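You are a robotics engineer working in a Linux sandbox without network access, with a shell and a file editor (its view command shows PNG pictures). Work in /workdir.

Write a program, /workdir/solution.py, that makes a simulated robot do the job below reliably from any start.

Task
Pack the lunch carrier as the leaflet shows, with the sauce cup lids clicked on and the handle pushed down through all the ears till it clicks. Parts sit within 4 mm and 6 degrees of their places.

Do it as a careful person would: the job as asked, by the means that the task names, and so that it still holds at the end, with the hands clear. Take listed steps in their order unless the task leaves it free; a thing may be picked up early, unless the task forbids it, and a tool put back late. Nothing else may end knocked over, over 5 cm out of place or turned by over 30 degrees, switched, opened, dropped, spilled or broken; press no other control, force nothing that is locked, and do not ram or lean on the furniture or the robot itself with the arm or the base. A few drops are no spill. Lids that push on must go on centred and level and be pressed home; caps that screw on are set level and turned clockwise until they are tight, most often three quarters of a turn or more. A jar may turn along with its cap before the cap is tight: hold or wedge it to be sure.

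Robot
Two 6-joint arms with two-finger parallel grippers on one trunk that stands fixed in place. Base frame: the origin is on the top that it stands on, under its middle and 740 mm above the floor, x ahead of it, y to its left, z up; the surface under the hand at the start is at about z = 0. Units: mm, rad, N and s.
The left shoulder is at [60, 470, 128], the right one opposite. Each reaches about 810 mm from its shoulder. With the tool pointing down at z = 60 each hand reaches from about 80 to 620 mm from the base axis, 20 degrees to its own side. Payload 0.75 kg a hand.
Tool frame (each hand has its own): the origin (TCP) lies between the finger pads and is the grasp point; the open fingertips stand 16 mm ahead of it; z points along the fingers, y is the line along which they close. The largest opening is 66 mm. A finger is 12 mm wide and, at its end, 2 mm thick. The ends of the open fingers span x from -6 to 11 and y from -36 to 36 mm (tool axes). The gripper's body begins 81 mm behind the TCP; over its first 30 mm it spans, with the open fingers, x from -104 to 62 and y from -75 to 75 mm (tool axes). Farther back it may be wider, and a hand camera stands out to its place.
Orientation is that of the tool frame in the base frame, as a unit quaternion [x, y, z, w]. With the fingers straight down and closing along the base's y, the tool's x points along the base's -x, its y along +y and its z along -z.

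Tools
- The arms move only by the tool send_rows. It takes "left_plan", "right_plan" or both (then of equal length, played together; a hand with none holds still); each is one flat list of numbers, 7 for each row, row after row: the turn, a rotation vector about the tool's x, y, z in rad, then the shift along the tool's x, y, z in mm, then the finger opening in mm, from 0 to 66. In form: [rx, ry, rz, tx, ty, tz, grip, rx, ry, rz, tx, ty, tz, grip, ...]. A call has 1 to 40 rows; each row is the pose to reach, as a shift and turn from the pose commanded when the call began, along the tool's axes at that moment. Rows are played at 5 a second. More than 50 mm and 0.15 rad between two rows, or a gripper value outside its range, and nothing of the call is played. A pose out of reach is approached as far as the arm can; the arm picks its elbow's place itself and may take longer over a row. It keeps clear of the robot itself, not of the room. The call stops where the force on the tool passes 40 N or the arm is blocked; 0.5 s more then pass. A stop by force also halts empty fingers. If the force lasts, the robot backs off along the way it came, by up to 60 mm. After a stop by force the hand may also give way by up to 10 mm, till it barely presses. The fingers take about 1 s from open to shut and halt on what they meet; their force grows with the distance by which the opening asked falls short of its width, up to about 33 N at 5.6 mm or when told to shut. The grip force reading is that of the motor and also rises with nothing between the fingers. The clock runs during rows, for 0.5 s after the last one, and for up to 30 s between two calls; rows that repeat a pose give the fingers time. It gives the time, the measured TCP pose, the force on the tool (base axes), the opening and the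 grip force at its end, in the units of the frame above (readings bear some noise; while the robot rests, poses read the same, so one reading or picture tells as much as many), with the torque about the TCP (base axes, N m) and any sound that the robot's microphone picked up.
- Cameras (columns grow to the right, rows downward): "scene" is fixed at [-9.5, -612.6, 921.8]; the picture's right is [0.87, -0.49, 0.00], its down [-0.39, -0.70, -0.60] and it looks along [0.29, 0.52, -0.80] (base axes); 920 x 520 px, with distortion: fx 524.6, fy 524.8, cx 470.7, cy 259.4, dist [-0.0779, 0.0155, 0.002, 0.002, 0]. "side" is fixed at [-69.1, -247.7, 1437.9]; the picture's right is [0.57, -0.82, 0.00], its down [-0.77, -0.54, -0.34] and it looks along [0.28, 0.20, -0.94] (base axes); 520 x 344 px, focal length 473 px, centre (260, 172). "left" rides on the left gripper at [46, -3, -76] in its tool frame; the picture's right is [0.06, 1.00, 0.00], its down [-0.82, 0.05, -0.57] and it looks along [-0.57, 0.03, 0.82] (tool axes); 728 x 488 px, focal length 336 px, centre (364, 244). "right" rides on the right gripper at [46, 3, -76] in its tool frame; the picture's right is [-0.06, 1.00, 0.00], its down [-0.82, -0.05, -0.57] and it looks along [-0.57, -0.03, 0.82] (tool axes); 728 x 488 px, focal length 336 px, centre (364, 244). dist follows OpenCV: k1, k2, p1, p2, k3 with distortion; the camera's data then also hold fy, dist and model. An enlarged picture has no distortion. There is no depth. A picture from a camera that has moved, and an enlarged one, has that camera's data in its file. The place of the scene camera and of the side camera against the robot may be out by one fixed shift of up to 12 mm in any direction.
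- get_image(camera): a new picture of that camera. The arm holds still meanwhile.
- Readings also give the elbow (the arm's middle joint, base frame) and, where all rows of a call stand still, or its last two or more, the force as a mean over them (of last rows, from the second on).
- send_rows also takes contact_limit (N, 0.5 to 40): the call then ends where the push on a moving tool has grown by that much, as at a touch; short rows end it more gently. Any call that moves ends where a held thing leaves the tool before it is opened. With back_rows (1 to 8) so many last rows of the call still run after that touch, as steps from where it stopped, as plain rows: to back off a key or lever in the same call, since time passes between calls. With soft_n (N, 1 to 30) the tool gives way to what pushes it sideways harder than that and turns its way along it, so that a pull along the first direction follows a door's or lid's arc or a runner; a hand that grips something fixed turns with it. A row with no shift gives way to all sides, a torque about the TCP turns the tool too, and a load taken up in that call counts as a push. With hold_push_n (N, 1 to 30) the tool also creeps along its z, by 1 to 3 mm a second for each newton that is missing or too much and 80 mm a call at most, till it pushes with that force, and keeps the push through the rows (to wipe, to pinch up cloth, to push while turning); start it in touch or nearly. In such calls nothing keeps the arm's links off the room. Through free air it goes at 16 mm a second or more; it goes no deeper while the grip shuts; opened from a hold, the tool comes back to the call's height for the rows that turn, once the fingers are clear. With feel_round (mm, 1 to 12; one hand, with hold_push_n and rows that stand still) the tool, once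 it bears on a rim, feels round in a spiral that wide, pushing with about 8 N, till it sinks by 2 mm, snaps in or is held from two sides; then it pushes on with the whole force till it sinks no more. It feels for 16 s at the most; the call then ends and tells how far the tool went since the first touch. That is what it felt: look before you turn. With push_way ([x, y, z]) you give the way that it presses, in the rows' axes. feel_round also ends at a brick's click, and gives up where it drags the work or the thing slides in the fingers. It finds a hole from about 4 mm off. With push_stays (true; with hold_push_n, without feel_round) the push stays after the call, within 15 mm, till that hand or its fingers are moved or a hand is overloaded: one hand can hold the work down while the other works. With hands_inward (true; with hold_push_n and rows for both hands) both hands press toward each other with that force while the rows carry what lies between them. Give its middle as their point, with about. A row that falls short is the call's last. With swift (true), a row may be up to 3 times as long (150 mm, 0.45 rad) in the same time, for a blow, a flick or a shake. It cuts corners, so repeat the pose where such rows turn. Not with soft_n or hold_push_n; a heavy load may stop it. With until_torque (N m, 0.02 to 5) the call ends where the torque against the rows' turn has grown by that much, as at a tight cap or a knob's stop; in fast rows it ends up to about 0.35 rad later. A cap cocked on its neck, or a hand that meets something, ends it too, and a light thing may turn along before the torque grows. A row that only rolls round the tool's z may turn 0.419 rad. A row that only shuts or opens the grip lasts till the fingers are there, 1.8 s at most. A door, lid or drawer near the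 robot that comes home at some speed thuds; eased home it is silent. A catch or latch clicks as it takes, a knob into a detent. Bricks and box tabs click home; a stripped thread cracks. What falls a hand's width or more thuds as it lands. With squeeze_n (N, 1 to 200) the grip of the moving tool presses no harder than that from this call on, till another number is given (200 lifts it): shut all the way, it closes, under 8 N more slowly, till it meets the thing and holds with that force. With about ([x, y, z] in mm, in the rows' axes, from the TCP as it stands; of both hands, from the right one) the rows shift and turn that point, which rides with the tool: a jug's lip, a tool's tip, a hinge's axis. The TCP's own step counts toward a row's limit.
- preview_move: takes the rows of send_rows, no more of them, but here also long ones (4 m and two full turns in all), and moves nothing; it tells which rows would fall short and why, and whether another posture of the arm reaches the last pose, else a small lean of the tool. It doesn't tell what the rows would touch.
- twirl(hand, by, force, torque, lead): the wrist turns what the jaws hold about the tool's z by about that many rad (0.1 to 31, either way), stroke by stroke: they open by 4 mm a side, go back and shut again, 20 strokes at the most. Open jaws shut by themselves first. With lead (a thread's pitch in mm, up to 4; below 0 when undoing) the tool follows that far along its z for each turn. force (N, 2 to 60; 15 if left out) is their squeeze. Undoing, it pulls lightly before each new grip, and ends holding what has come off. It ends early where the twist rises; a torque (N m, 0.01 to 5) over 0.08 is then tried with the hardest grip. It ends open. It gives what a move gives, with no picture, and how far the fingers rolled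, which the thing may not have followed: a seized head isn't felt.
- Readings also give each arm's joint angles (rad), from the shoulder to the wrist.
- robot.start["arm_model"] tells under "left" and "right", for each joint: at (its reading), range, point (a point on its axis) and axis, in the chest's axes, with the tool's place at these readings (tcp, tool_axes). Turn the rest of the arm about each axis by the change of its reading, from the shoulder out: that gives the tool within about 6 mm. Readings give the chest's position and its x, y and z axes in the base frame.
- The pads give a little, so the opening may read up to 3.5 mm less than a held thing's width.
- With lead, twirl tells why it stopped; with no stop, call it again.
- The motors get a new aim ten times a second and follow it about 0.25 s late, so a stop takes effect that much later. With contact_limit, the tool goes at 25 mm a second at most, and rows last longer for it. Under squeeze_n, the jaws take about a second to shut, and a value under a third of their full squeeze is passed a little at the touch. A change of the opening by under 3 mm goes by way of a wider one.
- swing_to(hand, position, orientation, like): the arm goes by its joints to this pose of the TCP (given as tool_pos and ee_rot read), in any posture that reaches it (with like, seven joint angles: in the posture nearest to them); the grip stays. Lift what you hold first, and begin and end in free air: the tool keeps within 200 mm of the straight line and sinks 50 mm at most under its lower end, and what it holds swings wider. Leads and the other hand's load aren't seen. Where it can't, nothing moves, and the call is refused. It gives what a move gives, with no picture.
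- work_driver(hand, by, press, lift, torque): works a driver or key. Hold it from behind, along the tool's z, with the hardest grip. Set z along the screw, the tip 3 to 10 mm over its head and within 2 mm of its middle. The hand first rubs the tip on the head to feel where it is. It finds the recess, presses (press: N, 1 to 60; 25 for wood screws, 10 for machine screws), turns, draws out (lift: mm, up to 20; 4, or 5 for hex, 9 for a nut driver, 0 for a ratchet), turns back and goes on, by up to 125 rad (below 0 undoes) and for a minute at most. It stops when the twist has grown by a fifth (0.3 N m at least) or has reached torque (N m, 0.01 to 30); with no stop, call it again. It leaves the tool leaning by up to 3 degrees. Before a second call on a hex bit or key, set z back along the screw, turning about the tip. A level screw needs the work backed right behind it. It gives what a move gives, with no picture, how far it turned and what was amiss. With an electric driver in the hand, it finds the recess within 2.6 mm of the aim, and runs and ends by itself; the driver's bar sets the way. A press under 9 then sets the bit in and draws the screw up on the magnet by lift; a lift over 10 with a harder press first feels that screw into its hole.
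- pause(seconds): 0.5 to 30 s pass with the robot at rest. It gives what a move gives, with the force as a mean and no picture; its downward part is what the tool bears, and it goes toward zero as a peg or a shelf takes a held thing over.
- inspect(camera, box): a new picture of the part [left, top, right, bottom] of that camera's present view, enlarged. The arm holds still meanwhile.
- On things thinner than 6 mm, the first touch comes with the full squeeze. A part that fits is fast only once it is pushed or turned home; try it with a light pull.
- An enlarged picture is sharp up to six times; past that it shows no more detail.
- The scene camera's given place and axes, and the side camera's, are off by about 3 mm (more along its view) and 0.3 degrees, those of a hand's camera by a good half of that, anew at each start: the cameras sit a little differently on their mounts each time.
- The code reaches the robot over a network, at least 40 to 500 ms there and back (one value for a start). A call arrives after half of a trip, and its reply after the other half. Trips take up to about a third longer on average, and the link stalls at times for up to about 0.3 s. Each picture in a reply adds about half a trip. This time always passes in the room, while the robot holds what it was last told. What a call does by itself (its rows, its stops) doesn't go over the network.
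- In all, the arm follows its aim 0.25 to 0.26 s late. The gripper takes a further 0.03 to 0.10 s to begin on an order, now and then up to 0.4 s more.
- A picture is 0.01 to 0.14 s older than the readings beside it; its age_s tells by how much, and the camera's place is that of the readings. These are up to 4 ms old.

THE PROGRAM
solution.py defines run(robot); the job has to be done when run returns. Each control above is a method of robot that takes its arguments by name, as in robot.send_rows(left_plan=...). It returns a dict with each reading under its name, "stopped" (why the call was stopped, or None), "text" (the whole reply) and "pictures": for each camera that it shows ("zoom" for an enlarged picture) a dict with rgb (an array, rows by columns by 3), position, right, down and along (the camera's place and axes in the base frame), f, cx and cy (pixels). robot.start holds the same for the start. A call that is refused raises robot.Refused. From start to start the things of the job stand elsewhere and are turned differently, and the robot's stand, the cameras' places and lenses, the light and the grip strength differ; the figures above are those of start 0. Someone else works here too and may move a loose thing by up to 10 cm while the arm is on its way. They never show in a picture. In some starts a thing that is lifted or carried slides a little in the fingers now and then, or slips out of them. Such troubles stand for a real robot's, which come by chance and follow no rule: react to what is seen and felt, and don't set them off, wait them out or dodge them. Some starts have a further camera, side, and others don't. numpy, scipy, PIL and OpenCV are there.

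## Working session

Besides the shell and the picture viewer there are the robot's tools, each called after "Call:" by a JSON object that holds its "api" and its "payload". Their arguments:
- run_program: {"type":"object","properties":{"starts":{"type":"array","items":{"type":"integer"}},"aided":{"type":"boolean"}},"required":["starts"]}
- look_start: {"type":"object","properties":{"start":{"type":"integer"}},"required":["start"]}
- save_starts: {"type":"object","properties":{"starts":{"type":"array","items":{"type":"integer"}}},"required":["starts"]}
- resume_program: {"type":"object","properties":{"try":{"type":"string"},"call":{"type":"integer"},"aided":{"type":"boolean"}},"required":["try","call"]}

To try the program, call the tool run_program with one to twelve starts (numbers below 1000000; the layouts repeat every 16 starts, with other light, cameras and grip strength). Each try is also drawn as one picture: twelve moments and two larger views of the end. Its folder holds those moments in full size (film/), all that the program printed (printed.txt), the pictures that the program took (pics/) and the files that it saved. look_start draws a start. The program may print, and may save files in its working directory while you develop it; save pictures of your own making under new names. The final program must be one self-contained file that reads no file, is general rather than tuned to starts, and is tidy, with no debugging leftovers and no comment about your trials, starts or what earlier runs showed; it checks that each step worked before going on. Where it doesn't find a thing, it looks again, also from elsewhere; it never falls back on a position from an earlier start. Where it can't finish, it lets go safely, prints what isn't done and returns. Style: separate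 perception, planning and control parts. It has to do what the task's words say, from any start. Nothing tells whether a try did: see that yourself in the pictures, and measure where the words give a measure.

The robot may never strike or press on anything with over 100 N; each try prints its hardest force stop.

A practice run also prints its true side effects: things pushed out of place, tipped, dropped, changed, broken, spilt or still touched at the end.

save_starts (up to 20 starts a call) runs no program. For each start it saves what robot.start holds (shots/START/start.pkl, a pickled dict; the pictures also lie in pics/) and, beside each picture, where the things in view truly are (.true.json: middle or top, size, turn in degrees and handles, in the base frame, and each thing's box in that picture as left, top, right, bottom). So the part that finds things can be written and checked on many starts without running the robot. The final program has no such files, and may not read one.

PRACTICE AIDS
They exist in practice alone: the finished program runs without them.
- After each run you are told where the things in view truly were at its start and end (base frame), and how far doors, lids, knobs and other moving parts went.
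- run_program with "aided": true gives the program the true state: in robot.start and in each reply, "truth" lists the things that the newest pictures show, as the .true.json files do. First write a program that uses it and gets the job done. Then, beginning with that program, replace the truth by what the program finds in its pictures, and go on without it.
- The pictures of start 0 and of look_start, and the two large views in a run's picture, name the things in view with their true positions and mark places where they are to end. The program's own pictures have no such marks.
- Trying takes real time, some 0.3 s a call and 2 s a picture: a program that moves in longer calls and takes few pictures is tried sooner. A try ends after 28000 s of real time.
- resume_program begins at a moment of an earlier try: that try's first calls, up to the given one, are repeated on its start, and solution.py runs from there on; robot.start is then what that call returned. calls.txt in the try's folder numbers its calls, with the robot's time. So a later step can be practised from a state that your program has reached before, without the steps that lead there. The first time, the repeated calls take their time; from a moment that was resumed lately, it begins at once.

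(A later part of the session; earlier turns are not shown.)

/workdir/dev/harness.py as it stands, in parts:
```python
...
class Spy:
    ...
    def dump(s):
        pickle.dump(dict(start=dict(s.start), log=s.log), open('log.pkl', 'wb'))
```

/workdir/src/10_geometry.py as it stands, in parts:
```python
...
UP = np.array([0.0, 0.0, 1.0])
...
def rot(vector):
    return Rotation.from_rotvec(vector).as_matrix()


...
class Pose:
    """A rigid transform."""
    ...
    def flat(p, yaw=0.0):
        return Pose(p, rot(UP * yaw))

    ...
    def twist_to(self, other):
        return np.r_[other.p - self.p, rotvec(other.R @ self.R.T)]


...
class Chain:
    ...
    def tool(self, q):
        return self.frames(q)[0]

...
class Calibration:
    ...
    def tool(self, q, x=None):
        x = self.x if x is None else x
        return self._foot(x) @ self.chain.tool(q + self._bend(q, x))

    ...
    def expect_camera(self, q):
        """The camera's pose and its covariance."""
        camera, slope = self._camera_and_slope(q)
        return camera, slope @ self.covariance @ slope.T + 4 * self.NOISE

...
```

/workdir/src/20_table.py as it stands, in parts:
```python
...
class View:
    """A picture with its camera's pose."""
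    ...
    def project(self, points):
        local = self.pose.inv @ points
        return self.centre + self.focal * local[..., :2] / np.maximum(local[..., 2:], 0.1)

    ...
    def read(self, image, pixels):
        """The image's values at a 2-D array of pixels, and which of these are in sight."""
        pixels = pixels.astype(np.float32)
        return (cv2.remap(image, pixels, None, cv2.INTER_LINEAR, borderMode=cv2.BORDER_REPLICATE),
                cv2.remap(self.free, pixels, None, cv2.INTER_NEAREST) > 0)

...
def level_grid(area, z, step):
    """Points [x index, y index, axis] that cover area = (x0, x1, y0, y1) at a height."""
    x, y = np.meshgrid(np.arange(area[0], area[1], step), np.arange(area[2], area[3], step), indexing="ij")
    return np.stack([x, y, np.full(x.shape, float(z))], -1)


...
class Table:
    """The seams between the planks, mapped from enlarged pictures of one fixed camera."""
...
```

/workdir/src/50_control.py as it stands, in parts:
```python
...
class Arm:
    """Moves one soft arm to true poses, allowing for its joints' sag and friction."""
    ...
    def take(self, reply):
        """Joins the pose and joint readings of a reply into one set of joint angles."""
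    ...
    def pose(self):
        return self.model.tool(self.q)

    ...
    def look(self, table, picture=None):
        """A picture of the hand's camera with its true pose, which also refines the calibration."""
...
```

```bash
cd /workdir && cat src/20_table.py src/50_control.py dev/harness.py dev/e4.py
```

```text
# ======================================================================================
# Perception: pictures and the table
# ======================================================================================

def ramp(x, zero, one):
    return np.clip((x - zero) / (one - zero), 0, 1)


def finger_points(opening):
    """Corners of both fingers in the tool frame, as an array [finger, point, axis]."""
    one = np.array([(x, opening / 2 + y, z) for z, xs, ys in FINGER_SECTIONS for x in xs for y in ys])
    return np.stack([one, one * (1, -1, 1)])


class View:
    """A picture with its camera's pose."""

    def __init__(self, picture):
        self.rgb = np.asarray(picture["rgb"])
        self.size = np.array(self.rgb.shape[1::-1])
        self.focal = np.array([picture["f"], picture.get("fy", picture["f"])], float)
        self.centre = np.array([picture["cx"], picture["cy"]]) - 0.5
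        axes = np.stack([picture["right"], picture["down"], picture["along"]], 1)
        self.given = self.pose = Pose(picture["position"], rot(rotvec(axes)))
        self.free = np.ones(self.rgb.shape[:2], np.uint8)
        self.wood = None
        self.tool = None
        self.tones = {}

    def project(self, points):
        local = self.pose.inv @ points
        return self.centre + self.focal * local[..., :2] / np.maximum(local[..., 2:], 0.1)

    def directions(self, pixels):
        flat = (pixels - self.centre) / self.focal
        return np.concatenate([flat, np.ones_like(flat[..., :1])], -1)

    def on_level(self, pixels, z):
        return meet_level(self.pose, self.directions(pixels), z)

    def read(self, image, pixels):
        """The image's values at a 2-D array of pixels, and which of these are in sight."""
        pixels = pixels.astype(np.float32)
        return (cv2.remap(image, pixels, None, cv2.INTER_LINEAR, borderMode=cv2.BORDER_REPLICATE),
                cv2.remap(self.free, pixels, None, cv2.INTER_NEAREST) > 0)

    def hide(self, points, border=5):
        """Marks what lies behind a convex body as out of sight."""
        hull = cv2.convexHull(np.clip(self.project(points), -9000, 9000).astype(np.int32))
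        cv2.fillConvexPoly(self.free, hull, 0)
        cv2.polylines(self.free, [hull], True, 0, 2 * border)

    def hide_fingers(self, tool, opening):
        for finger in tool @ finger_points(opening):
            for i in range(0, len(finger) - 4, 4):
                self.hide(finger[i:i + 8])

    def box_around(self, points):
        """The part of the picture that shows these points, for an enlargement."""
        pixels = np.clip(self.project(points), 0, self.size)
        low, high = pixels.min(0), pixels.max(0)
        half = self.size / 2 * np.clip(((high - low) / self.size).max(), 1 / 6, 0.9)
        middle = np.clip((low + high) / 2, half, self.size - half)
        return [int(v) for v in np.r_[middle - half, middle + half]]


def meet_level(camera, directions, z=0.0):
    rays = directions @ camera.R.T
    return camera.p + rays * (z - camera.p[2]) / np.minimum(rays[..., 2:], -1e-3)


def level_grid(area, z, step):
    """Points [x index, y index, axis] that cover area = (x0, x1, y0, y1) at a height."""
    x, y = np.meshgrid(np.arange(area[0], area[1], step), np.arange(area[2], area[3], step), indexing="ij")
    return np.stack([x, y, np.full(x.shape, float(z))], -1)


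def top_view(view, image, area, z, step, coarsest):
    """The image as seen from straight above, where a pixel spans less than coarsest mm.

    Gives the grid, the values and where they are valid, or None if nothing is in sight."""
    def sample(grid):
        values, seen = view.read(image, view.project(grid))
        span = ((grid - view.pose.p) ** 2).sum(-1) / max(view.pose.p[2] - z, 1.0) / view.focal[0]
        return grid, values, seen & (span < coarsest)

    grid, _, seen = sample(level_grid(area, z, 10.0))
    if seen.sum() < 9:
        return None
    low, high = grid[seen].min(0) - 10, grid[seen].max(0) + 10
    return sample(level_grid((low[0], high[0], low[1], high[1]), z, step))


def find_seams(view):
    """Camera rays to the dark lines along and across the planks; also notes the wood's colour."""
    nothing = [np.zeros((0, 3))] * 2
    top = top_view(view, cv2.GaussianBlur(view.rgb.astype(np.float32), (0, 0), 0.6), TABLE_AREA, 0, 1.0, 3.5)
    if top is None:
        return nothing
    grid, image, seen = top
    log = np.log(image + 8)
    smooth = cv2.GaussianBlur(log, (0, 0), 1.5)
    warm, yellow = smooth[..., 0] - smooth[..., 1], smooth[..., 1] - smooth[..., 2]
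    brown = seen & (warm > 0.27) & (warm < 0.7) & (yellow > 0.35) & (yellow < 1.35) & (image[..., 0] > 45)
    if brown.sum() < 1500:
        return nothing
    wood = view.wood = np.median(smooth[brown], 0)
    bare = (seen & (abs(warm - wood[0] + wood[1]) < 0.13) & (abs(yellow - wood[1] + wood[2]) < 0.35)
            & (smooth[..., 0] > wood[0] - 0.9))
    bare = cv2.erode(bare.astype(np.uint8), np.ones((9, 9), np.uint8), borderValue=0) > 0
    grey = cv2.GaussianBlur(log[..., :2].mean(-1), (0, 0), 1.4)
    rays = []
    for axis, blur in enumerate([(3, 0.1), (0.1, 3)]):
        line = cv2.GaussianBlur(grey, (0, 0), sigmaX=blur[0], sigmaY=blur[1])
        curve = np.roll(line, 1, axis) + np.roll(line, -1, axis) - 2 * line
        depth = np.minimum(np.roll(line, 4, axis), np.roll(line, -4, axis)) - line
        after, before = np.roll(curve, -1, axis), np.roll(curve, 1, axis)
        peak = bare & (curve > after) & (curve >= before) & (depth > 0.045)
        points = grid[peak]
        points[:, axis] += 0.5 * (after - before)[peak] / (2 * curve - after - before)[peak]
        rays.append(unit(view.pose.inv @ points))
    return rays


def thinned(rows, count):
    return rows[np.linspace(0, len(rows) - 1, count).astype(int)] if len(rows) > count else rows


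def off_nearest(x, marks):
    if len(marks) == 0:
        return np.full(x.shape, 1e3)
    return x - marks[np.abs(x[..., None] - marks).argmin(-1)]


class Table:
    """The seams between the planks, mapped from enlarged pictures of one fixed camera."""

    def __init__(self, views):
        rays = [find_seams(view) for view in views]
        along, across = (np.vstack([r[i] for r in rays]) for i in (0, 1))
        if len(along) < 500:
            raise Trouble("the seams of the table are not to be seen")
        given = views[0].pose
        middle = np.array([300.0, 0.0, 0.0])
        few = thinned(along, 4000)

        def camera(x):
            return Pose(middle + rot(x[2:]) @ (given.p - middle) * (1 + x[1]), rot(x[2:]) @ given.R)

        def rhythm(x):
            return np.exp(2j * np.pi * meet_level(camera(x), few)[:, 0] / PLANK).mean()

        tried = np.arange(-0.05, 0.051, 0.005)
        x = max((np.array([0, scale, 0, 0, yaw]) for scale in tried for yaw in tried), key=lambda x: abs(rhythm(x)))
        x[0] = np.angle(rhythm(x)) * PLANK / (2 * np.pi)
        x, _ = robust_solve(lambda x: wrap(meet_level(camera(x), few)[:, 0] - x[0], PLANK), x,
                            1e-6 * np.eye(5), [3, 3, 2, 1, 1, 1])
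        self.camera = camera(x)
        for view in views:
            view.pose = self.camera
        self.seams = x[0] + PLANK * np.arange(-3, 20)
        xs = meet_level(self.camera, along)[:, 0]
        for i, seam in enumerate(self.seams):
            near = xs[abs(xs - seam) < 1.5]
            if len(near) > 60:
                self.seams[i] = np.median(near)
        self.ends, self.end_planks = np.zeros(0), []
        self._add_ends(meet_level(self.camera, across))

    def _add_ends(self, points):
        """Notes the rows of plank ends among these points, and which planks end there."""
        for _ in range(12):
            points = points[abs(off_nearest(points[:, 1], self.ends)) > 6]
            if len(points) < 50:
                return
            ys = np.sort(points[:, 1])
            y = ys[np.argmax(np.searchsorted(ys, ys + 0.7) - np.searchsorted(ys, ys - 0.7))]
            row = abs(points[:, 1] - y) < 0.9
            planks = np.flatnonzero(np.bincount(np.searchsorted(self.seams, points[row, 0])) > 22)
            if len(planks) >= 2 and np.ptp(planks) >= 2:
                self.ends = np.r_[self.ends, np.median(points[row, 1])]
                self.end_planks.append(planks)
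            points = points[~row]

    def _search(self, start, along, across, covariance):
        """A coarse camera pose for an arm that is not calibrated yet."""
        steps = np.radians(np.arange(-10, 10.1, 1.25))
        turns = np.stack(np.meshgrid(steps, steps, steps), -1).reshape(-1, 3)
        shifts = turns @ np.linalg.solve(covariance[3:, 3:], covariance[3:, :3])
        rays = np.einsum("nij,kj->nki", rot(turns), thinned(along, 250) @ start.R.T)
        reach = -rays[..., 0] / rays[..., 2]
        prior, best = np.linalg.inv(covariance + np.diag(np.r_[[9.0] * 3, [1e-4] * 3])), (-np.inf, None)
        for dz in (-16, -8, 0, 8, 16):
            places = start.p + shifts + UP * dz
            rhythm = np.exp(2j * np.pi * (places[:, :1] + reach * places[:, 2:] - self.seams[10]) / PLANK).mean(1)
            twists = np.c_[places - start.p, turns]
            twists[:, 0] -= np.angle(rhythm) * PLANK / (2 * np.pi)
            scores = abs(rhythm) - 0.002 * ((twists @ prior) * twists).sum(1)
            if scores.max() > best[0]:
                best = scores.max(), twists[scores.argmax()]
        x, _ = robust_solve(lambda x: self._misses(start.moved(x), along, across[:0]), best[1], prior,
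                            [3, 3, 2, 1, 0.5, 0.3])
        points = meet_level(start.moved(x), across)

        def support(shift):
            planks = np.searchsorted(self.seams, points[:, 0] + shift[0])
            hits = sum(((abs(points[:, 1] + shift[1] - y) < 1.2) * (0.3 + np.isin(planks, there))).sum()
                       for y, there in zip(self.ends, self.end_planks))
            return hits - 1.5 * (x + shift) @ prior @ (x + shift)

        return x + max((np.array([dx, dy, 0, 0, 0, 0]) for dx in (-PLANK, 0, PLANK)
                        for dy in np.arange(-45.0, 45.0)), key=support)

    def _misses(self, camera, along, across):
        points = meet_level(camera, np.vstack([along, across]))
        misses = np.r_[off_nearest(points[:len(along), 0], self.seams), off_nearest(points[len(along):, 1], self.ends)]
        return misses / np.hypot(1, ((points - camera.p) ** 2).sum(1) / camera.p[2] / 480)

    def register(self, view, covariance):
        """Corrects the view's pose by the seams in it. Gives its new covariance, or None."""
        start = view.pose
        along, across = find_seams(view)
        if len(along) < 200:
            return None
        along, across = thinned(along, 700), thinned(across, 200)
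        unsure = np.trace(covariance[3:, 3:]) > 0.012 ** 2 or np.trace(covariance[:3, :3]) > 4 ** 2
        for coarse in [True] if unsure else [False, True]:
            x = self._search(start, along, across, covariance) if coarse else np.zeros(6)
            loose = np.linalg.inv(9 * covariance)
            x, info = robust_solve(lambda x: self._misses(start.moved(x), along, across), x, loose,
                                   [2, 2, 1, 1, 0.5, 0.3, 0.2, 0.15, 0.15])
            if np.mean(abs(self._misses(start.moved(x), along, across[:0])) < 0.3) > 0.55:
                view.pose = start.moved(x)
                return np.linalg.inv(info / 10 + loose)
        return None


# ======================================================================================
# Control
# ======================================================================================

class Slipped(Trouble):
    """The held part left the fingers."""


class Arm:
    """Moves one soft arm to true poses, allowing for its joints' sag and friction."""

    STIFFNESS = np.array([43.0, 265.0, 227.0, 78.0, 37.0, 10.0])

    def __init__(self, robot, side):
        self.robot, self.side = robot, side
        start = robot.start
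        self.chain = Chain(start["arm_model"][side], np.array(start["chest position"]))
        self.outward = np.sign(self.chain.shoulder[1])
        self.model = Calibration(self.chain, self.chain.home.inv @ View(start["pictures"][side]).given)
        self.opening = OPEN
        self.load = 0.0
        self.heard = ""
        self.take(start)
        self.aim = self.q - self._lag(self.q, np.zeros(6))

    def take(self, reply):
        """Joins the pose and joint readings of a reply into one set of joint angles."""
        q = np.array(reply[self.side + "_joint angles"])[Chain.JOINTS]
        read = Pose(reply[self.side + "_tool_pos"], Rotation.from_quat(reply[self.side + "_ee_rot"]).as_matrix())
        tool, J = self.chain.jacobian(q)
        gain = J.T / np.r_[[0.1] * 3, [0.001] * 3] ** 2
        self.q = q + np.linalg.solve(gain @ J + np.eye(6) / 0.0006 ** 2, gain @ tool.twist_to(read))
        self.width = reply[self.side + "_width"]

    @property
    def pose(self):
        return self.model.tool(self.q)

    def _give(self, q, newtons, point=None):
        """How far the joints give way under a downward force at a point."""
        tool, points, axes = self.chain.frames(q)
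        levers = (tool.p if point is None else point) - points
        return newtons * (axes * np.cross(UP, levers)).sum(1) / 1000 / self.STIFFNESS

    def _lag(self, q, way):
        """Where the joints come to rest against their aim after moving this way (-1 to 1 each)."""
        friction = np.array([5.0, 4.5 + 1.3 * abs(self.chain.weight_torques(q)[1]), 7.5, 2.0, 1.5, 4.0]) / 1000
        sag = np.array([0, 1, 1, 0, 0, 0]) * (0.004 + friction)
        return sag - way * friction + self._give(q, self.load)

    def aims_for(self, path):
        """The aims that lead the joints through a list of joint angles."""
        aims, q, lag = [], self.q, self.q - self.aim
        for goal in path:
            share = np.clip(abs(goal - q) / 0.025, 0, 1)
            lag = lag + share * (self._lag(goal, np.sign(goal - q)) - lag)
            aims.append(goal - lag)
            q = goal
        return aims

    def rows_for(self, aims):
        """Rows from the present aim through these, each as (aim, opening), short enough to be played."""
        rows, last = [], self.aim
        for aim in aims:
            twist = self.chain.tool(last).twist_to(self.chain.tool(aim))
            count = 1 + int(max(np.linalg.norm(twist[:3]) / 45, np.linalg.norm(twist[3:]) / 0.14))
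            rows += [(last + (aim - last) * (i + 1) / count, self.opening) for i in range(count)]
            last = aim
        return rows

    def plan(self, rows):
        origin = self.chain.tool(self.aim).inv
        steps = [(origin @ self.chain.tool(aim), opening) for aim, opening in rows]
        return [float(v) for step, opening in steps for v in (*rotvec(step.R), *step.p, opening)]

    def line(self, goal, step=20.0):
        """Joint angles along the straight way to a pose."""
        start = self.pose
        twist = start.twist_to(goal)
        count = 1 + int(max(np.linalg.norm(twist[:3]) / step, np.linalg.norm(twist[3:]) / 0.12))
        path = [self.q]
        for i in range(count):
            path.append(self.model.joints(start.moved(twist * (i + 1) / count), path[-1]))
            if path[-1] is None:
                raise Trouble(f"the {self.side} arm does not reach that far")
        return path[1:]

    def follow(self, path):
        play({self: self.rows_for(self.aims_for(path))})

    def look(self, table, picture=None):
        """A picture of the hand's camera with its true pose, which also refines the calibration."""
        view = View(picture or self.robot.get_image(camera=self.side)["pictures"][self.side])
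        q = self.chain.solve(view.given @ self.model.given_mount.inv, self.q)
        self.q = self.q if q is None else q
        view.pose, covariance = self.model.expect_camera(self.q)
        view.hide_fingers(self.pose, self.width)
        covariance = table.register(view, covariance)
        if covariance is not None:
            self.model.learn(self.q, view.pose, covariance)
        view.tool = view.pose @ self.model.mount().inv
        return view


def play(rows):
    """Plays rows for one or both arms together; rows maps each arm to its list."""
    length = max(len(own) for own in rows.values())
    rows = {arm: own + own[-1:] * (length - len(own)) for arm, own in rows.items()}
    robot = next(iter(rows)).robot
    for first in range(0, length, 40):
        part = {arm: own[first:first + 40] for arm, own in rows.items()}
        reply = robot.send_rows(**{arm.side + "_plan": arm.plan(own) for arm, own in part.items()})
        for arm, own in part.items():
            arm.take(reply)
            arm.aim = own[-1][0]
        if reply["stopped"]:
            raise Trouble(reply["stopped"])


import pickle, time, traceback
np.set_printoptions(suppress=True, linewidth=200, precision=2)
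class Spy:
    def __init__(s, robot):
        s._r = robot; s.start = robot.start; s.Refused = robot.Refused; s.n = 0; s.log = []; s.truth = robot.start.get('truth'); s.t = 0
    def __getattr__(s, name):
        f = getattr(s._r, name)
        def call(**kw):
            s.n += 1
            r = f(**kw); d = dict(r)
            d['pictures'] = {c: {k: (cv2.imencode('.png', v)[1] if k == 'rgb' else v) for k, v in p.items()} for c, p in r.get('pictures', {}).items()}
            s.log.append((s.n, name, kw, d)); s.t = r.get('time', s.t)
            if r.get('pictures') and r.get('truth'): s.truth = r['truth']
            return r
        return call
    def dump(s):
        pickle.dump(dict(start=dict(s.start), log=s.log), open('log.pkl', 'wb'))
def pointing(p, yaw, lean=0.0, toward=None):
    toward = yaw if toward is None else toward
    return Pose(p, rot(heading(toward - np.pi / 2) * lean) @ rot(UP * yaw) @ np.diag([-1.0, 1.0, -1.0]))
SURVEY = [((300, 330, 280), 90, 0, 0), ((340, 300, 290), 0, 12, 0), ((130, 240, 290), 0, 12, 90), ((280, 165, 290), -90, 0, 0), ((380, 150, 290), -165, 22, -45)]
def run(robot):
    robot = Spy(robot)
    try:
        arms = [Arm(robot, s) for s in ('left', 'right')]
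        whole = View(robot.start['pictures']['scene'])
        views = []
        for y in (-420, -140, 140, 420):
            box = whole.box_around([(x, y + d, 0) for x in (30, 600) for d in (-150, 150)])
            views.append(View(robot.inspect(camera='scene', box=box)['pictures']['zoom']))
        table = Table(views)
        for a in arms: a.look(table, robot.start['pictures'][a.side])
        for p, yaw, lean, to in SURVEY:
            play({a: a.rows_for(a.aims_for(a.line(pointing(np.array(p) * (1, a.outward, 1), *np.radians([yaw * a.outward, lean, to * a.outward])), 35))) for a in arms})
            for a in arms: a.look(table)
        for a in arms: print(len(a.model.fixes), np.degrees(a.model.x[:6]), a.model.x[12:15], a.model.x[18:21])
    finally:
        robot.dump()
```

Call:
{"api": "run_program", "payload": {"starts": [1,2,6,13], "aided": true}}

```text
start 1: the program ran to its end; ended at 20 s after 19 calls; force stops 0; side effects: none; picture: runs/007_start1/film.png
truly, at the start (base frame, mm): teal tin middle [278.0, 42.0, 26.0], turned -99.0 degrees; cream tin middle [198.0, 241.0, 26.0], turned 113.0 degrees; yellow tin middle [372.0, 230.0, 26.0], turned 97.0 degrees; tin lid middle [429.0, -245.0, 17.0], turned 5.0 degrees; sauce cup middle [444.0, 401.0, 16.0], turned -25.0 degrees; spring roll middle [176.0, -303.0, 13.0], turned -54.0 degrees; sauce cup middle [516.0, 321.0, 16.0], turned 67.0 degrees; spring roll middle [118.0, -79.0, 13.0], turned 0.0 degrees; sauce cup lid middle [272.0, 392.0, 6.0], turned -132.0 degrees; sauce cup lid middle [407.0, 524.0, 6.0], turned -51.0 degrees; carrier handle middle [489.0, -66.0, 107.0], turned -67.0 degrees; leaflet middle [666.0, 274.0, 133.0], turned -88.0 degrees
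truly, at the end (base frame, mm): teal tin middle [278.0, 42.0, 26.0], turned -99.0 degrees; cream tin middle [198.0, 241.0, 26.0], turned 113.0 degrees; yellow tin middle [372.0, 230.0, 26.0], turned 97.0 degrees; tin lid middle [429.0, -245.0, 17.0], turned 5.0 degrees; sauce cup middle [444.0, 401.0, 16.0], turned -25.0 degrees; spring roll middle [176.0, -303.0, 13.0], turned -54.0 degrees; sauce cup middle [516.0, 321.0, 16.0], turned 67.0 degrees; spring roll middle [118.0, -79.0, 13.0], turned 0.0 degrees; sauce cup lid middle [272.0, 392.0, 6.0], turned -132.0 degrees; sauce cup lid middle [407.0, 524.0, 6.0], turned -51.0 degrees; carrier handle middle [489.0, -66.0, 107.0], turned -67.0 degrees; handle holder middle [491.0, -65.0, 25.0], turned -67.0 degrees; square dish middle [257.0, -145.0, 4.0], turned -90.0 degrees; leaflet middle [666.0, 274.0, 133.0], turned -88.0 degrees
6 [-0.75  0.   -0.1   3.36  1.7   2.58] [ 2.16  1.12 -0.58] [-0.26 -0.28 -1.35]
6 [ 0.12  0.24 -0.29 -0.02 -1.86 -1.41] [ 0.02  1.66 -1.26] [-14.56  -3.27  -0.09]

start 2: the program ran to its end; ended at 24 s after 19 calls; force stops 0; side effects: none; picture: runs/007_start2/film.png
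truly, at the start (base frame, mm): teal tin middle [261.0, -38.0, 26.0], turned -94.0 degrees; cream tin middle [95.0, 154.0, 26.0], turned -96.0 degrees; yellow tin middle [467.0, 74.0, 26.0], turned 178.0 degrees; tin lid middle [297.0, -415.0, 17.0], turned -145.0 degrees; sauce cup middle [326.0, 311.0, 16.0], turned 104.0 degrees; spring roll middle [147.0, -329.0, 13.0], turned 26.0 degrees; sauce cup middle [320.0, 142.0, 16.0], turned -54.0 degrees; spring roll middle [127.0, -151.0, 13.0], turned 17.0 degrees; sauce cup lid middle [438.0, 294.0, 6.0], turned -97.0 degrees; sauce cup lid middle [453.0, 193.0, 6.0], turned 42.0 degrees; carrier handle middle [416.0, -135.0, 107.0], turned -73.0 degrees; handle holder middle [418.0, -134.0, 25.0], turned -73.0 degrees; square dish middle [257.0, -245.0, 4.0], turned -90.0 degrees; leaflet middle [676.0, 137.0, 133.0], turned -91.0 degrees
truly, at the end (base frame, mm): teal tin middle [261.0, -38.0, 26.0], turned -94.0 degrees; cream tin middle [95.0, 154.0, 26.0], turned -96.0 degrees; yellow tin middle [467.0, 74.0, 26.0], turned 178.0 degrees; tin lid middle [297.0, -415.0, 17.0], turned -145.0 degrees; sauce cup middle [326.0, 311.0, 16.0], turned 104.0 degrees; spring roll middle [147.0, -329.0, 13.0], turned 26.0 degrees; sauce cup middle [320.0, 142.0, 16.0], turned -54.0 degrees; spring roll middle [127.0, -151.0, 13.0], turned 17.0 degrees; sauce cup lid middle [438.0, 294.0, 6.0], turned -97.0 degrees; sauce cup lid middle [453.0, 193.0, 6.0], turned 42.0 degrees; carrier handle middle [416.0, -135.0, 107.0], turned -73.0 degrees; handle holder middle [418.0, -134.0, 25.0], turned -73.0 degrees; square dish middle [257.0, -245.0, 4.0], turned -90.0 degrees; leaflet middle [676.0, 137.0, 133.0], turned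 -91.0 degrees
6 [-0.55 -0.25  0.27  2.52  1.72 -0.26] [0.03 0.23 0.49] [18.09 -3.59  0.02]
6 [-0.87 -0.06 -0.08  3.29  1.69 -2.47] [-1.74  1.16 -0.24] [15.16 -8.23  1.31]

start 6: the program ran to its end; ended at 25 s after 19 calls; force stops 0; side effects: none; picture: runs/007_start6/film.png
truly, at the start (base frame, mm): teal tin middle [260.0, -72.0, 26.0], turned -93.0 degrees; cream tin middle [183.0, 162.0, 26.0], turned 73.0 degrees; yellow tin middle [410.0, 15.0, 26.0], turned -97.0 degrees; tin lid middle [382.0, -470.0, 17.0], turned -42.0 degrees; sauce cup middle [423.0, 294.0, 16.0], turned -150.0 degrees; spring roll middle [144.0, -322.0, 13.0], turned -81.0 degrees; sauce cup middle [317.0, 233.0, 16.0], turned -38.0 degrees; spring roll middle [139.0, -55.0, 13.0], turned 93.0 degrees; sauce cup lid middle [442.0, 145.0, 6.0], turned -61.0 degrees; sauce cup lid middle [173.0, 361.0, 6.0], turned -10.0 degrees; carrier handle middle [397.0, -184.0, 107.0], turned -91.0 degrees; handle holder middle [399.0, -184.0, 25.0], turned -91.0 degrees; square dish middle [257.0, -245.0, 4.0], turned -90.0 degrees; leaflet middle [632.0, 276.0, 133.0], turned -97.0 degrees
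truly, at the end (base frame, mm): teal tin middle [260.0, -72.0, 26.0], turned -93.0 degrees; cream tin middle [183.0, 162.0, 26.0], turned 73.0 degrees; yellow tin middle [410.0, 15.0, 26.0], turned -97.0 degrees; tin lid middle [382.0, -470.0, 17.0], turned -42.0 degrees; sauce cup middle [423.0, 294.0, 16.0], turned -150.0 degrees; spring roll middle [144.0, -322.0, 13.0], turned -81.0 degrees; sauce cup middle [317.0, 233.0, 16.0], turned -38.0 degrees; spring roll middle [139.0, -55.0, 13.0], turned 93.0 degrees; sauce cup lid middle [442.0, 145.0, 6.0], turned -61.0 degrees; sauce cup lid middle [173.0, 361.0, 6.0], turned -10.0 degrees; carrier handle middle [397.0, -184.0, 107.0], turned -91.0 degrees; handle holder middle [399.0, -184.0, 25.0], turned -91.0 degrees; square dish middle [257.0, -245.0, 4.0], turned -90.0 degrees; leaflet middle [632.0, 276.0, 133.0], turned -97.0 degrees
6 [ 0.89  0.16  0.05 -3.68  0.98 -3.14] [-1.34 -0.43 -0.47] [  7.12 -10.81   2.55]
6 [-0.73  0.44  0.14  2.99  0.58 -1.15] [ 0.61  0.25 -1.07] [  6.28 -11.63   2.7 ]

start 13: the program ran to its end; ended at 25 s after 19 calls; force stops 0; side effects: none; picture: runs/007_start13/film.png
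truly, at the start (base frame, mm): teal tin middle [230.0, -63.0, 26.0], turned 143.0 degrees; cream tin middle [293.0, 119.0, 26.0], turned 96.0 degrees; yellow tin middle [453.0, 68.0, 26.0], turned -104.0 degrees; tin lid middle [522.0, -352.0, 17.0], turned -52.0 degrees; sauce cup middle [283.0, 382.0, 16.0], turned -135.0 degrees; spring roll middle [57.0, -104.0, 13.0], turned 44.0 degrees; sauce cup middle [325.0, 237.0, 16.0], turned -6.0 degrees; spring roll middle [382.0, -359.0, 13.0], turned 74.0 degrees; sauce cup lid middle [433.0, 391.0, 6.0], turned 147.0 degrees; sauce cup lid middle [73.0, 257.0, 6.0], turned 23.0 degrees; carrier handle middle [438.0, -151.0, 107.0], turned -82.0 degrees; leaflet middle [651.0, 231.0, 133.0], turned -87.0 degrees; square dish middle [257.0, -245.0, 4.0], turned -90.0 degrees
truly, at the end (base frame, mm): teal tin middle [230.0, -63.0, 26.0], turned 143.0 degrees; cream tin middle [293.0, 119.0, 26.0], turned 96.0 degrees; yellow tin middle [453.0, 68.0, 26.0], turned -104.0 degrees; tin lid middle [522.0, -352.0, 17.0], turned -52.0 degrees; sauce cup middle [283.0, 382.0, 16.0], turned -135.0 degrees; spring roll middle [57.0, -104.0, 13.0], turned 44.0 degrees; sauce cup middle [325.0, 237.0, 16.0], turned -6.0 degrees; spring roll middle [382.0, -359.0, 13.0], turned 74.0 degrees; sauce cup lid middle [433.0, 391.0, 6.0], turned 147.0 degrees; sauce cup lid middle [73.0, 257.0, 6.0], turned 23.0 degrees; carrier handle middle [438.0, -151.0, 107.0], turned -82.0 degrees; handle holder middle [440.0, -150.0, 25.0], turned -82.0 degrees; square dish middle [257.0, -245.0, 4.0], turned -90.0 degrees; leaflet middle [651.0, 231.0, 133.0], turned -87.0 degrees
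6 [-0.02  0.22 -0.3  -0.12  1.83  1.41] [ 0.12 -0.76 -0.83] [5.18 3.08 1.08]
6 [ 0.33 -0.27 -0.05 -1.29 -0.06 -2.21] [-0.69 -0.89 -0.81] [-0.28  2.89  0.27]
```

```bash
cd /workdir && cat > dev/replay.py <<'EOF'
import pickle, cv2, numpy as np
class Refused(Exception): pass
class Replay:
    Refused = Refused
    def __init__(s, path):
        d = pickle.load(open(path + '/log.pkl', 'rb')); s.start = d['start']; s.log = d['log']; s.n = 0; s.truth = s.start.get('truth'); s.extra = d.get('extra')
    def __getattr__(s, name):
        def call(**kw):
            n, nm, k, r = s.log[s.n]; s.n += 1
            assert nm == name, (n, nm, name)
            r = dict(r); r['pictures'] = {c: {k: (cv2.imdecode(v, 1) if k == 'rgb' else v) for k, v in p.items()} for c, p in r['pictures'].items()}
            return r
        return call
EOF
cat > dev/t2.py <<'EOF'
import sys, time, glob; sys.path.insert(0, 'dev')
exec(''.join(open(f).read() for f in sorted(glob.glob('src/*.py'))))
from replay import *
np.set_printoptions(suppress=True, linewidth=200, precision=2)
def load(path):
    robot = Replay(path)
    arms = {s: Arm(robot, s) for s in ('left', 'right')}
    tiles = [View(robot.inspect()['pictures']['zoom']) for i in range(4)]
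    table = Table(tiles)
    views = [a.look(table, robot.start['pictures'][s]) for s, a in arms.items()]
    for i in range(5):
        r = robot.send_rows()
        for a in arms.values():
            a.take(r); exp = a.model.expect_camera(a.q)[0]; v = a.look(table); views.append(v); v.err = exp.twist_to(v.pose); v.side = a.side
    return robot, arms, table, tiles, views
if __name__ == '__main__':
    for p in sys.argv[1:]:
        t = time.time(); robot, arms, table, tiles, views = load(p); print(p, time.time() - t)
        for v in views[2:]: print(v.side, v.err[:3], np.degrees(v.err[3:]), v.tool.p)
        ims = []
        for v in tiles + views:
            im = v.rgb.copy(); im[v.free == 0] //= 2; im[v.free == 0, 1] += 60
            ims.append(cv2.resize(im, (480, 320)))
        cv2.imwrite('view/a.png', np.vstack([np.hstack(ims[i:i + 4]) for i in range(0, 16, 4)])[..., ::-1])
EOF
python3 dev/t2.py runs/007_start2 runs/007_start1
```

```text
runs/007_start2 3.7817931175231934
left [-1.22 -0.09 -1.29] [-0.23  0.1   0.11] [299.79 330.05 279.88]
right [ 0.45 -3.43 -0.01] [ 0.13 -0.01 -0.72] [ 297.85 -332.58  282.2 ]
left [-0.52  0.04  0.12] [-0.11 -0.03  0.02] [338.48 299.46 289.08]
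right [-0.37  0.59  0.35] [0.09 0.01 0.48] [ 338.78 -299.16  289.76]
left [-0.79 -0.47  0.02] [0.11 0.09 0.09] [128.7  240.11 291.19]
right [-0.56  0.55  0.52] [-0.03  0.13 -0.24] [ 128.59 -240.12  289.28]
left [-0.3  -0.25  0.49] [-0.11  0.05 -0.16] [279.72 164.76 288.37]
right [ 0.57  0.31 -0.27] [0.15 0.03 0.06] [ 280.72 -165.01  287.56]
left [-0.59  0.11 -0.18] [-0.05  0.03 -0.06] [379.04 150.32 288.32]
right [ 0.79 -0.04 -0.96] [ 0.19 -0.03  0.09] [ 380.96 -148.98  287.03]
runs/007_start1 3.386146068572998
left [ 2.08 -3.43  0.02] [ 0.17  0.02 -0.  ] [303.1  329.44 279.84]
right [ 1.5   0.4  -0.41] [ 0.07 -0.11 -0.11] [ 301.11 -330.66  275.56]
left [-0.13  1.08 -0.49] [-0.01  0.03  0.13] [340.53 300.22 286.49]
right [-1.27  2.59  0.24] [ 0.07 -0.02  0.17] [ 338.94 -298.94  288.01]
left [ 0.33 -1.01 -0.02] [-0.08  0.08 -0.07] [130.67 239.35 288.29]
right [ 0.07  1.71 -0.05] [-0.06  0.16 -0.12] [ 130.84 -240.47  288.7 ]
left [-0.31 -0.6  -0.31] [0.11 0.04 0.09] [279.93 164.37 287.69]
right [-0.38  0.56 -0.43] [0.13 0.17 0.34] [ 280.18 -163.81  287.66]
left [0.11 0.35 0.18] [-0.04 -0.26  0.05] [380.2  150.29 286.36]
right [ 0.12 -0.61 -0.05] [ 0.11 -0.    0.13] [ 380.56 -150.42  286.12]
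```

View /workdir/view/a.png

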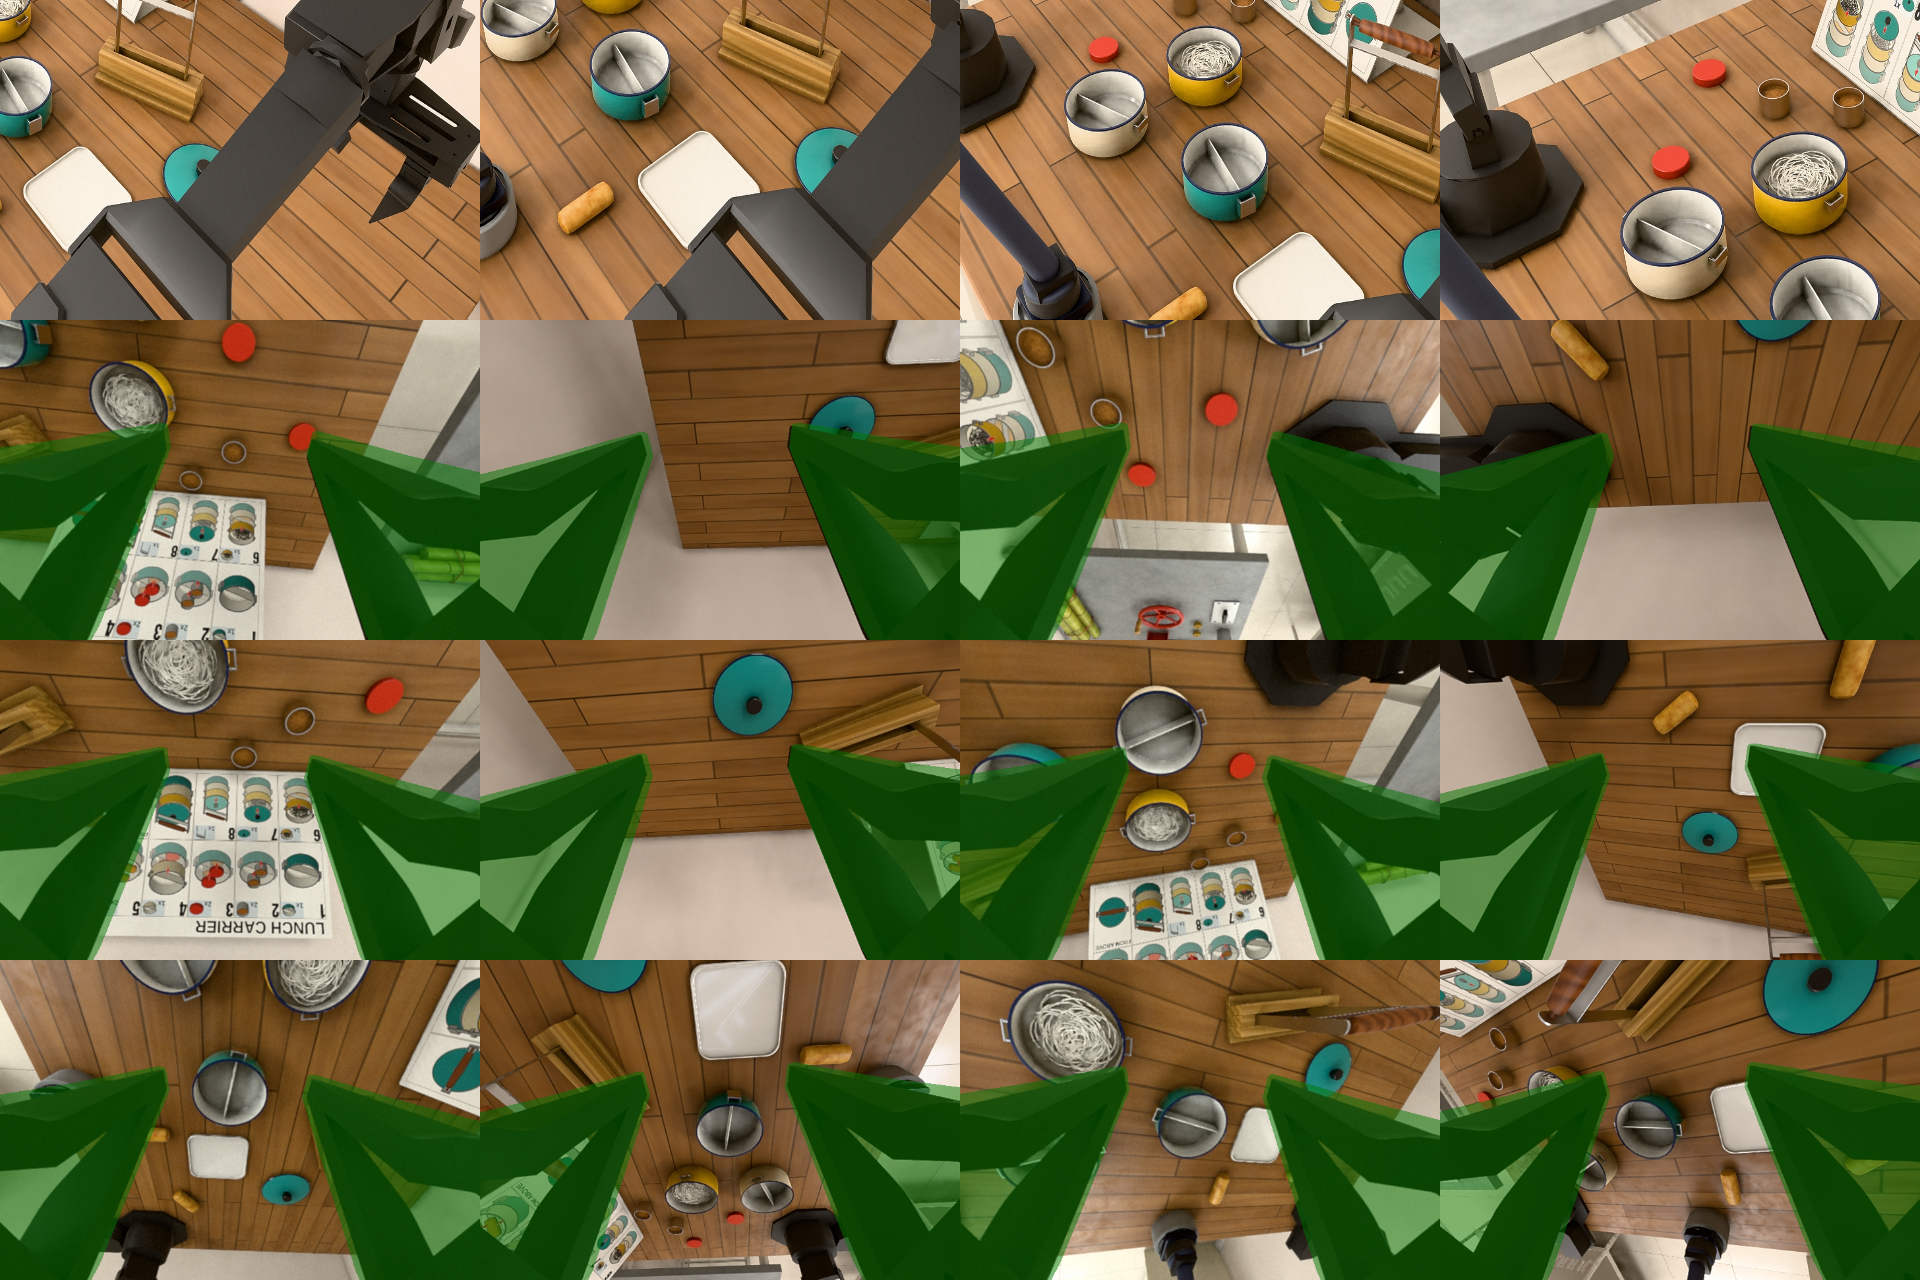

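```bash
cd /workdir && cat > dev/t3.py <<'EOF'
exec(open('dev/t2.py').read().split("if __name__")[0])
import pickle
for p in sys.argv[1:]:
    robot, arms, table, tiles, views = load(p)
    # world <- base
    A = np.array([a.chain.points[0] for a in arms.values()]); B = A + np.array([a.model.x[18:21] for a in arms.values()])
    yaw = np.arctan2(*(B[0] - B[1])[1::-1]) - np.pi / 2
    W = Pose.flat(np.r_[(B.mean(0) - rot(UP * yaw) @ A.mean(0))[:2], 0], yaw)
    truth = {}
    for r in [robot.start] + [l[3] for l in robot.log]:
        for t in r.get('truth') or []: truth[t['name'], tuple(t['centre'])] = t
    tr = [(t['name'], W @ np.array(t['centre']), np.radians(t['yaw']) + yaw) for t in truth.values()]
    vs = [dict(rgb=v.rgb, f=v.focal, c=v.centre, p=v.pose.p, R=v.pose.R, free=v.free, wood=v.wood) for v in tiles + views]
    pickle.dump((vs, tr), open('dev/sv_%s.pkl' % p.split('start')[-1], 'wb'))
    print(p, np.degrees(yaw), W.p, [v.wood for v in views[::2]])
EOF
python3 dev/t3.py runs/007_start*
cat > dev/base.py <<'EOF'
import sys, time, glob, pickle; sys.path.insert(0, 'dev')
exec(''.join(open(f).read() for f in sorted(glob.glob('src/*.py'))))
np.set_printoptions(suppress=True, linewidth=200, precision=2)
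def mkview(d):
    rgb = d['rgb'] if d['rgb'].ndim == 3 else cv2.imdecode(d['rgb'], 1)
    v = View(dict(rgb=rgb, f=d['f'][0], fy=d['f'][1], cx=d['c'][0] + .5, cy=d['c'][1] + .5, position=d['p'], right=d['R'][:, 0], down=d['R'][:, 1], along=d['R'][:, 2]))
    v.free = d['free'] if d['free'].shape == rgb.shape[:2] else cv2.imdecode(d['free'], 0); v.wood = d['wood']; return v
def loadsv(n):
    vs, tr = pickle.load(open('dev/sv_%s.pkl' % n, 'rb')); return [mkview(d) for d in vs], tr
def sheet(ims, cols, path='view/a.png'):
    ims = [im if im.ndim == 3 else np.dstack([im] * 3) for im in ims]
    h = max(i.shape[0] for i in ims); w = max(i.shape[1] for i in ims)
    ims = [np.pad(i, ((0, h - i.shape[0] + 2), (0, w - i.shape[1] + 2), (0, 0))) for i in ims]
    while len(ims) % cols: ims.append(ims[0] * 0)
    cv2.imwrite(path, np.clip(np.vstack([np.hstack(ims[i:i + cols]) for i in range(0, len(ims), cols)]), 0, 255).astype(np.uint8)[..., ::-1])
EOF
cat > dev/t4.py <<'EOF'
exec(open('dev/base.py').read())
ims = []
for n in (1, 2, 6, 13):
    views, tr = loadsv(n)
    for name in ('yellow tin',):
        _, c, yaw = [t for t in tr if t[0] == name][0]
        g = Pose.flat((c[0], c[1], 0), yaw) @ level_grid((-80, 80, -80, 80), 42, 0.6)
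        k = 0
        for v in views[2:]:
            im, seen = v.read(v.rgb, v.project(g))
            if seen.mean() > 0.7 and k < 6: ims.append(im); k += 1
sheet(ims, 6)
EOF
python3 dev/t4.py
```

```text
runs/007_start1 -0.8685330306370976 [-7.41 -0.86  0.  ] [array([4.85, 4.48, 3.76], dtype=float32), array([4.99, 4.66, 4.16], dtype=float32), array([4.87, 4.5 , 3.76], dtype=float32), array([4.9 , 4.53, 3.83], dtype=float32), array([4.82, 4.44, 3.65], dtype=float32), array([4.88, 4.52, 3.82], dtype=float32)]
runs/007_start13 -0.3324993563080001 [2.45 3.33 0.  ] [array([4.88, 4.49, 3.9 ], dtype=float32), array([4.96, 4.61, 4.17], dtype=float32), array([4.84, 4.45, 3.85], dtype=float32), array([4.86, 4.48, 3.89], dtype=float32), array([4.82, 4.42, 3.76], dtype=float32), array([4.91, 4.53, 3.96], dtype=float32)]
runs/007_start2 -0.17752675398003093 [16.63 -5.73  0.  ] [array([4.98, 4.61, 4.09], dtype=float32), array([4.97, 4.62, 4.18], dtype=float32), array([4.9 , 4.52, 3.96], dtype=float32), array([4.97, 4.6 , 4.09], dtype=float32), array([4.91, 4.51, 3.9 ], dtype=float32), array([4.93, 4.54, 3.96], dtype=float32)]
runs/007_start6 -0.05144692083516037 [  6.7  -11.17   0.  ] [array([4.86, 4.44, 3.64], dtype=float32), array([4.94, 4.56, 3.98], dtype=float32), array([4.89, 4.48, 3.74], dtype=float32), array([4.91, 4.51, 3.8 ], dtype=float32), array([4.84, 4.42, 3.55], dtype=float32), array([4.94, 4.54, 3.82], dtype=float32)]
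```

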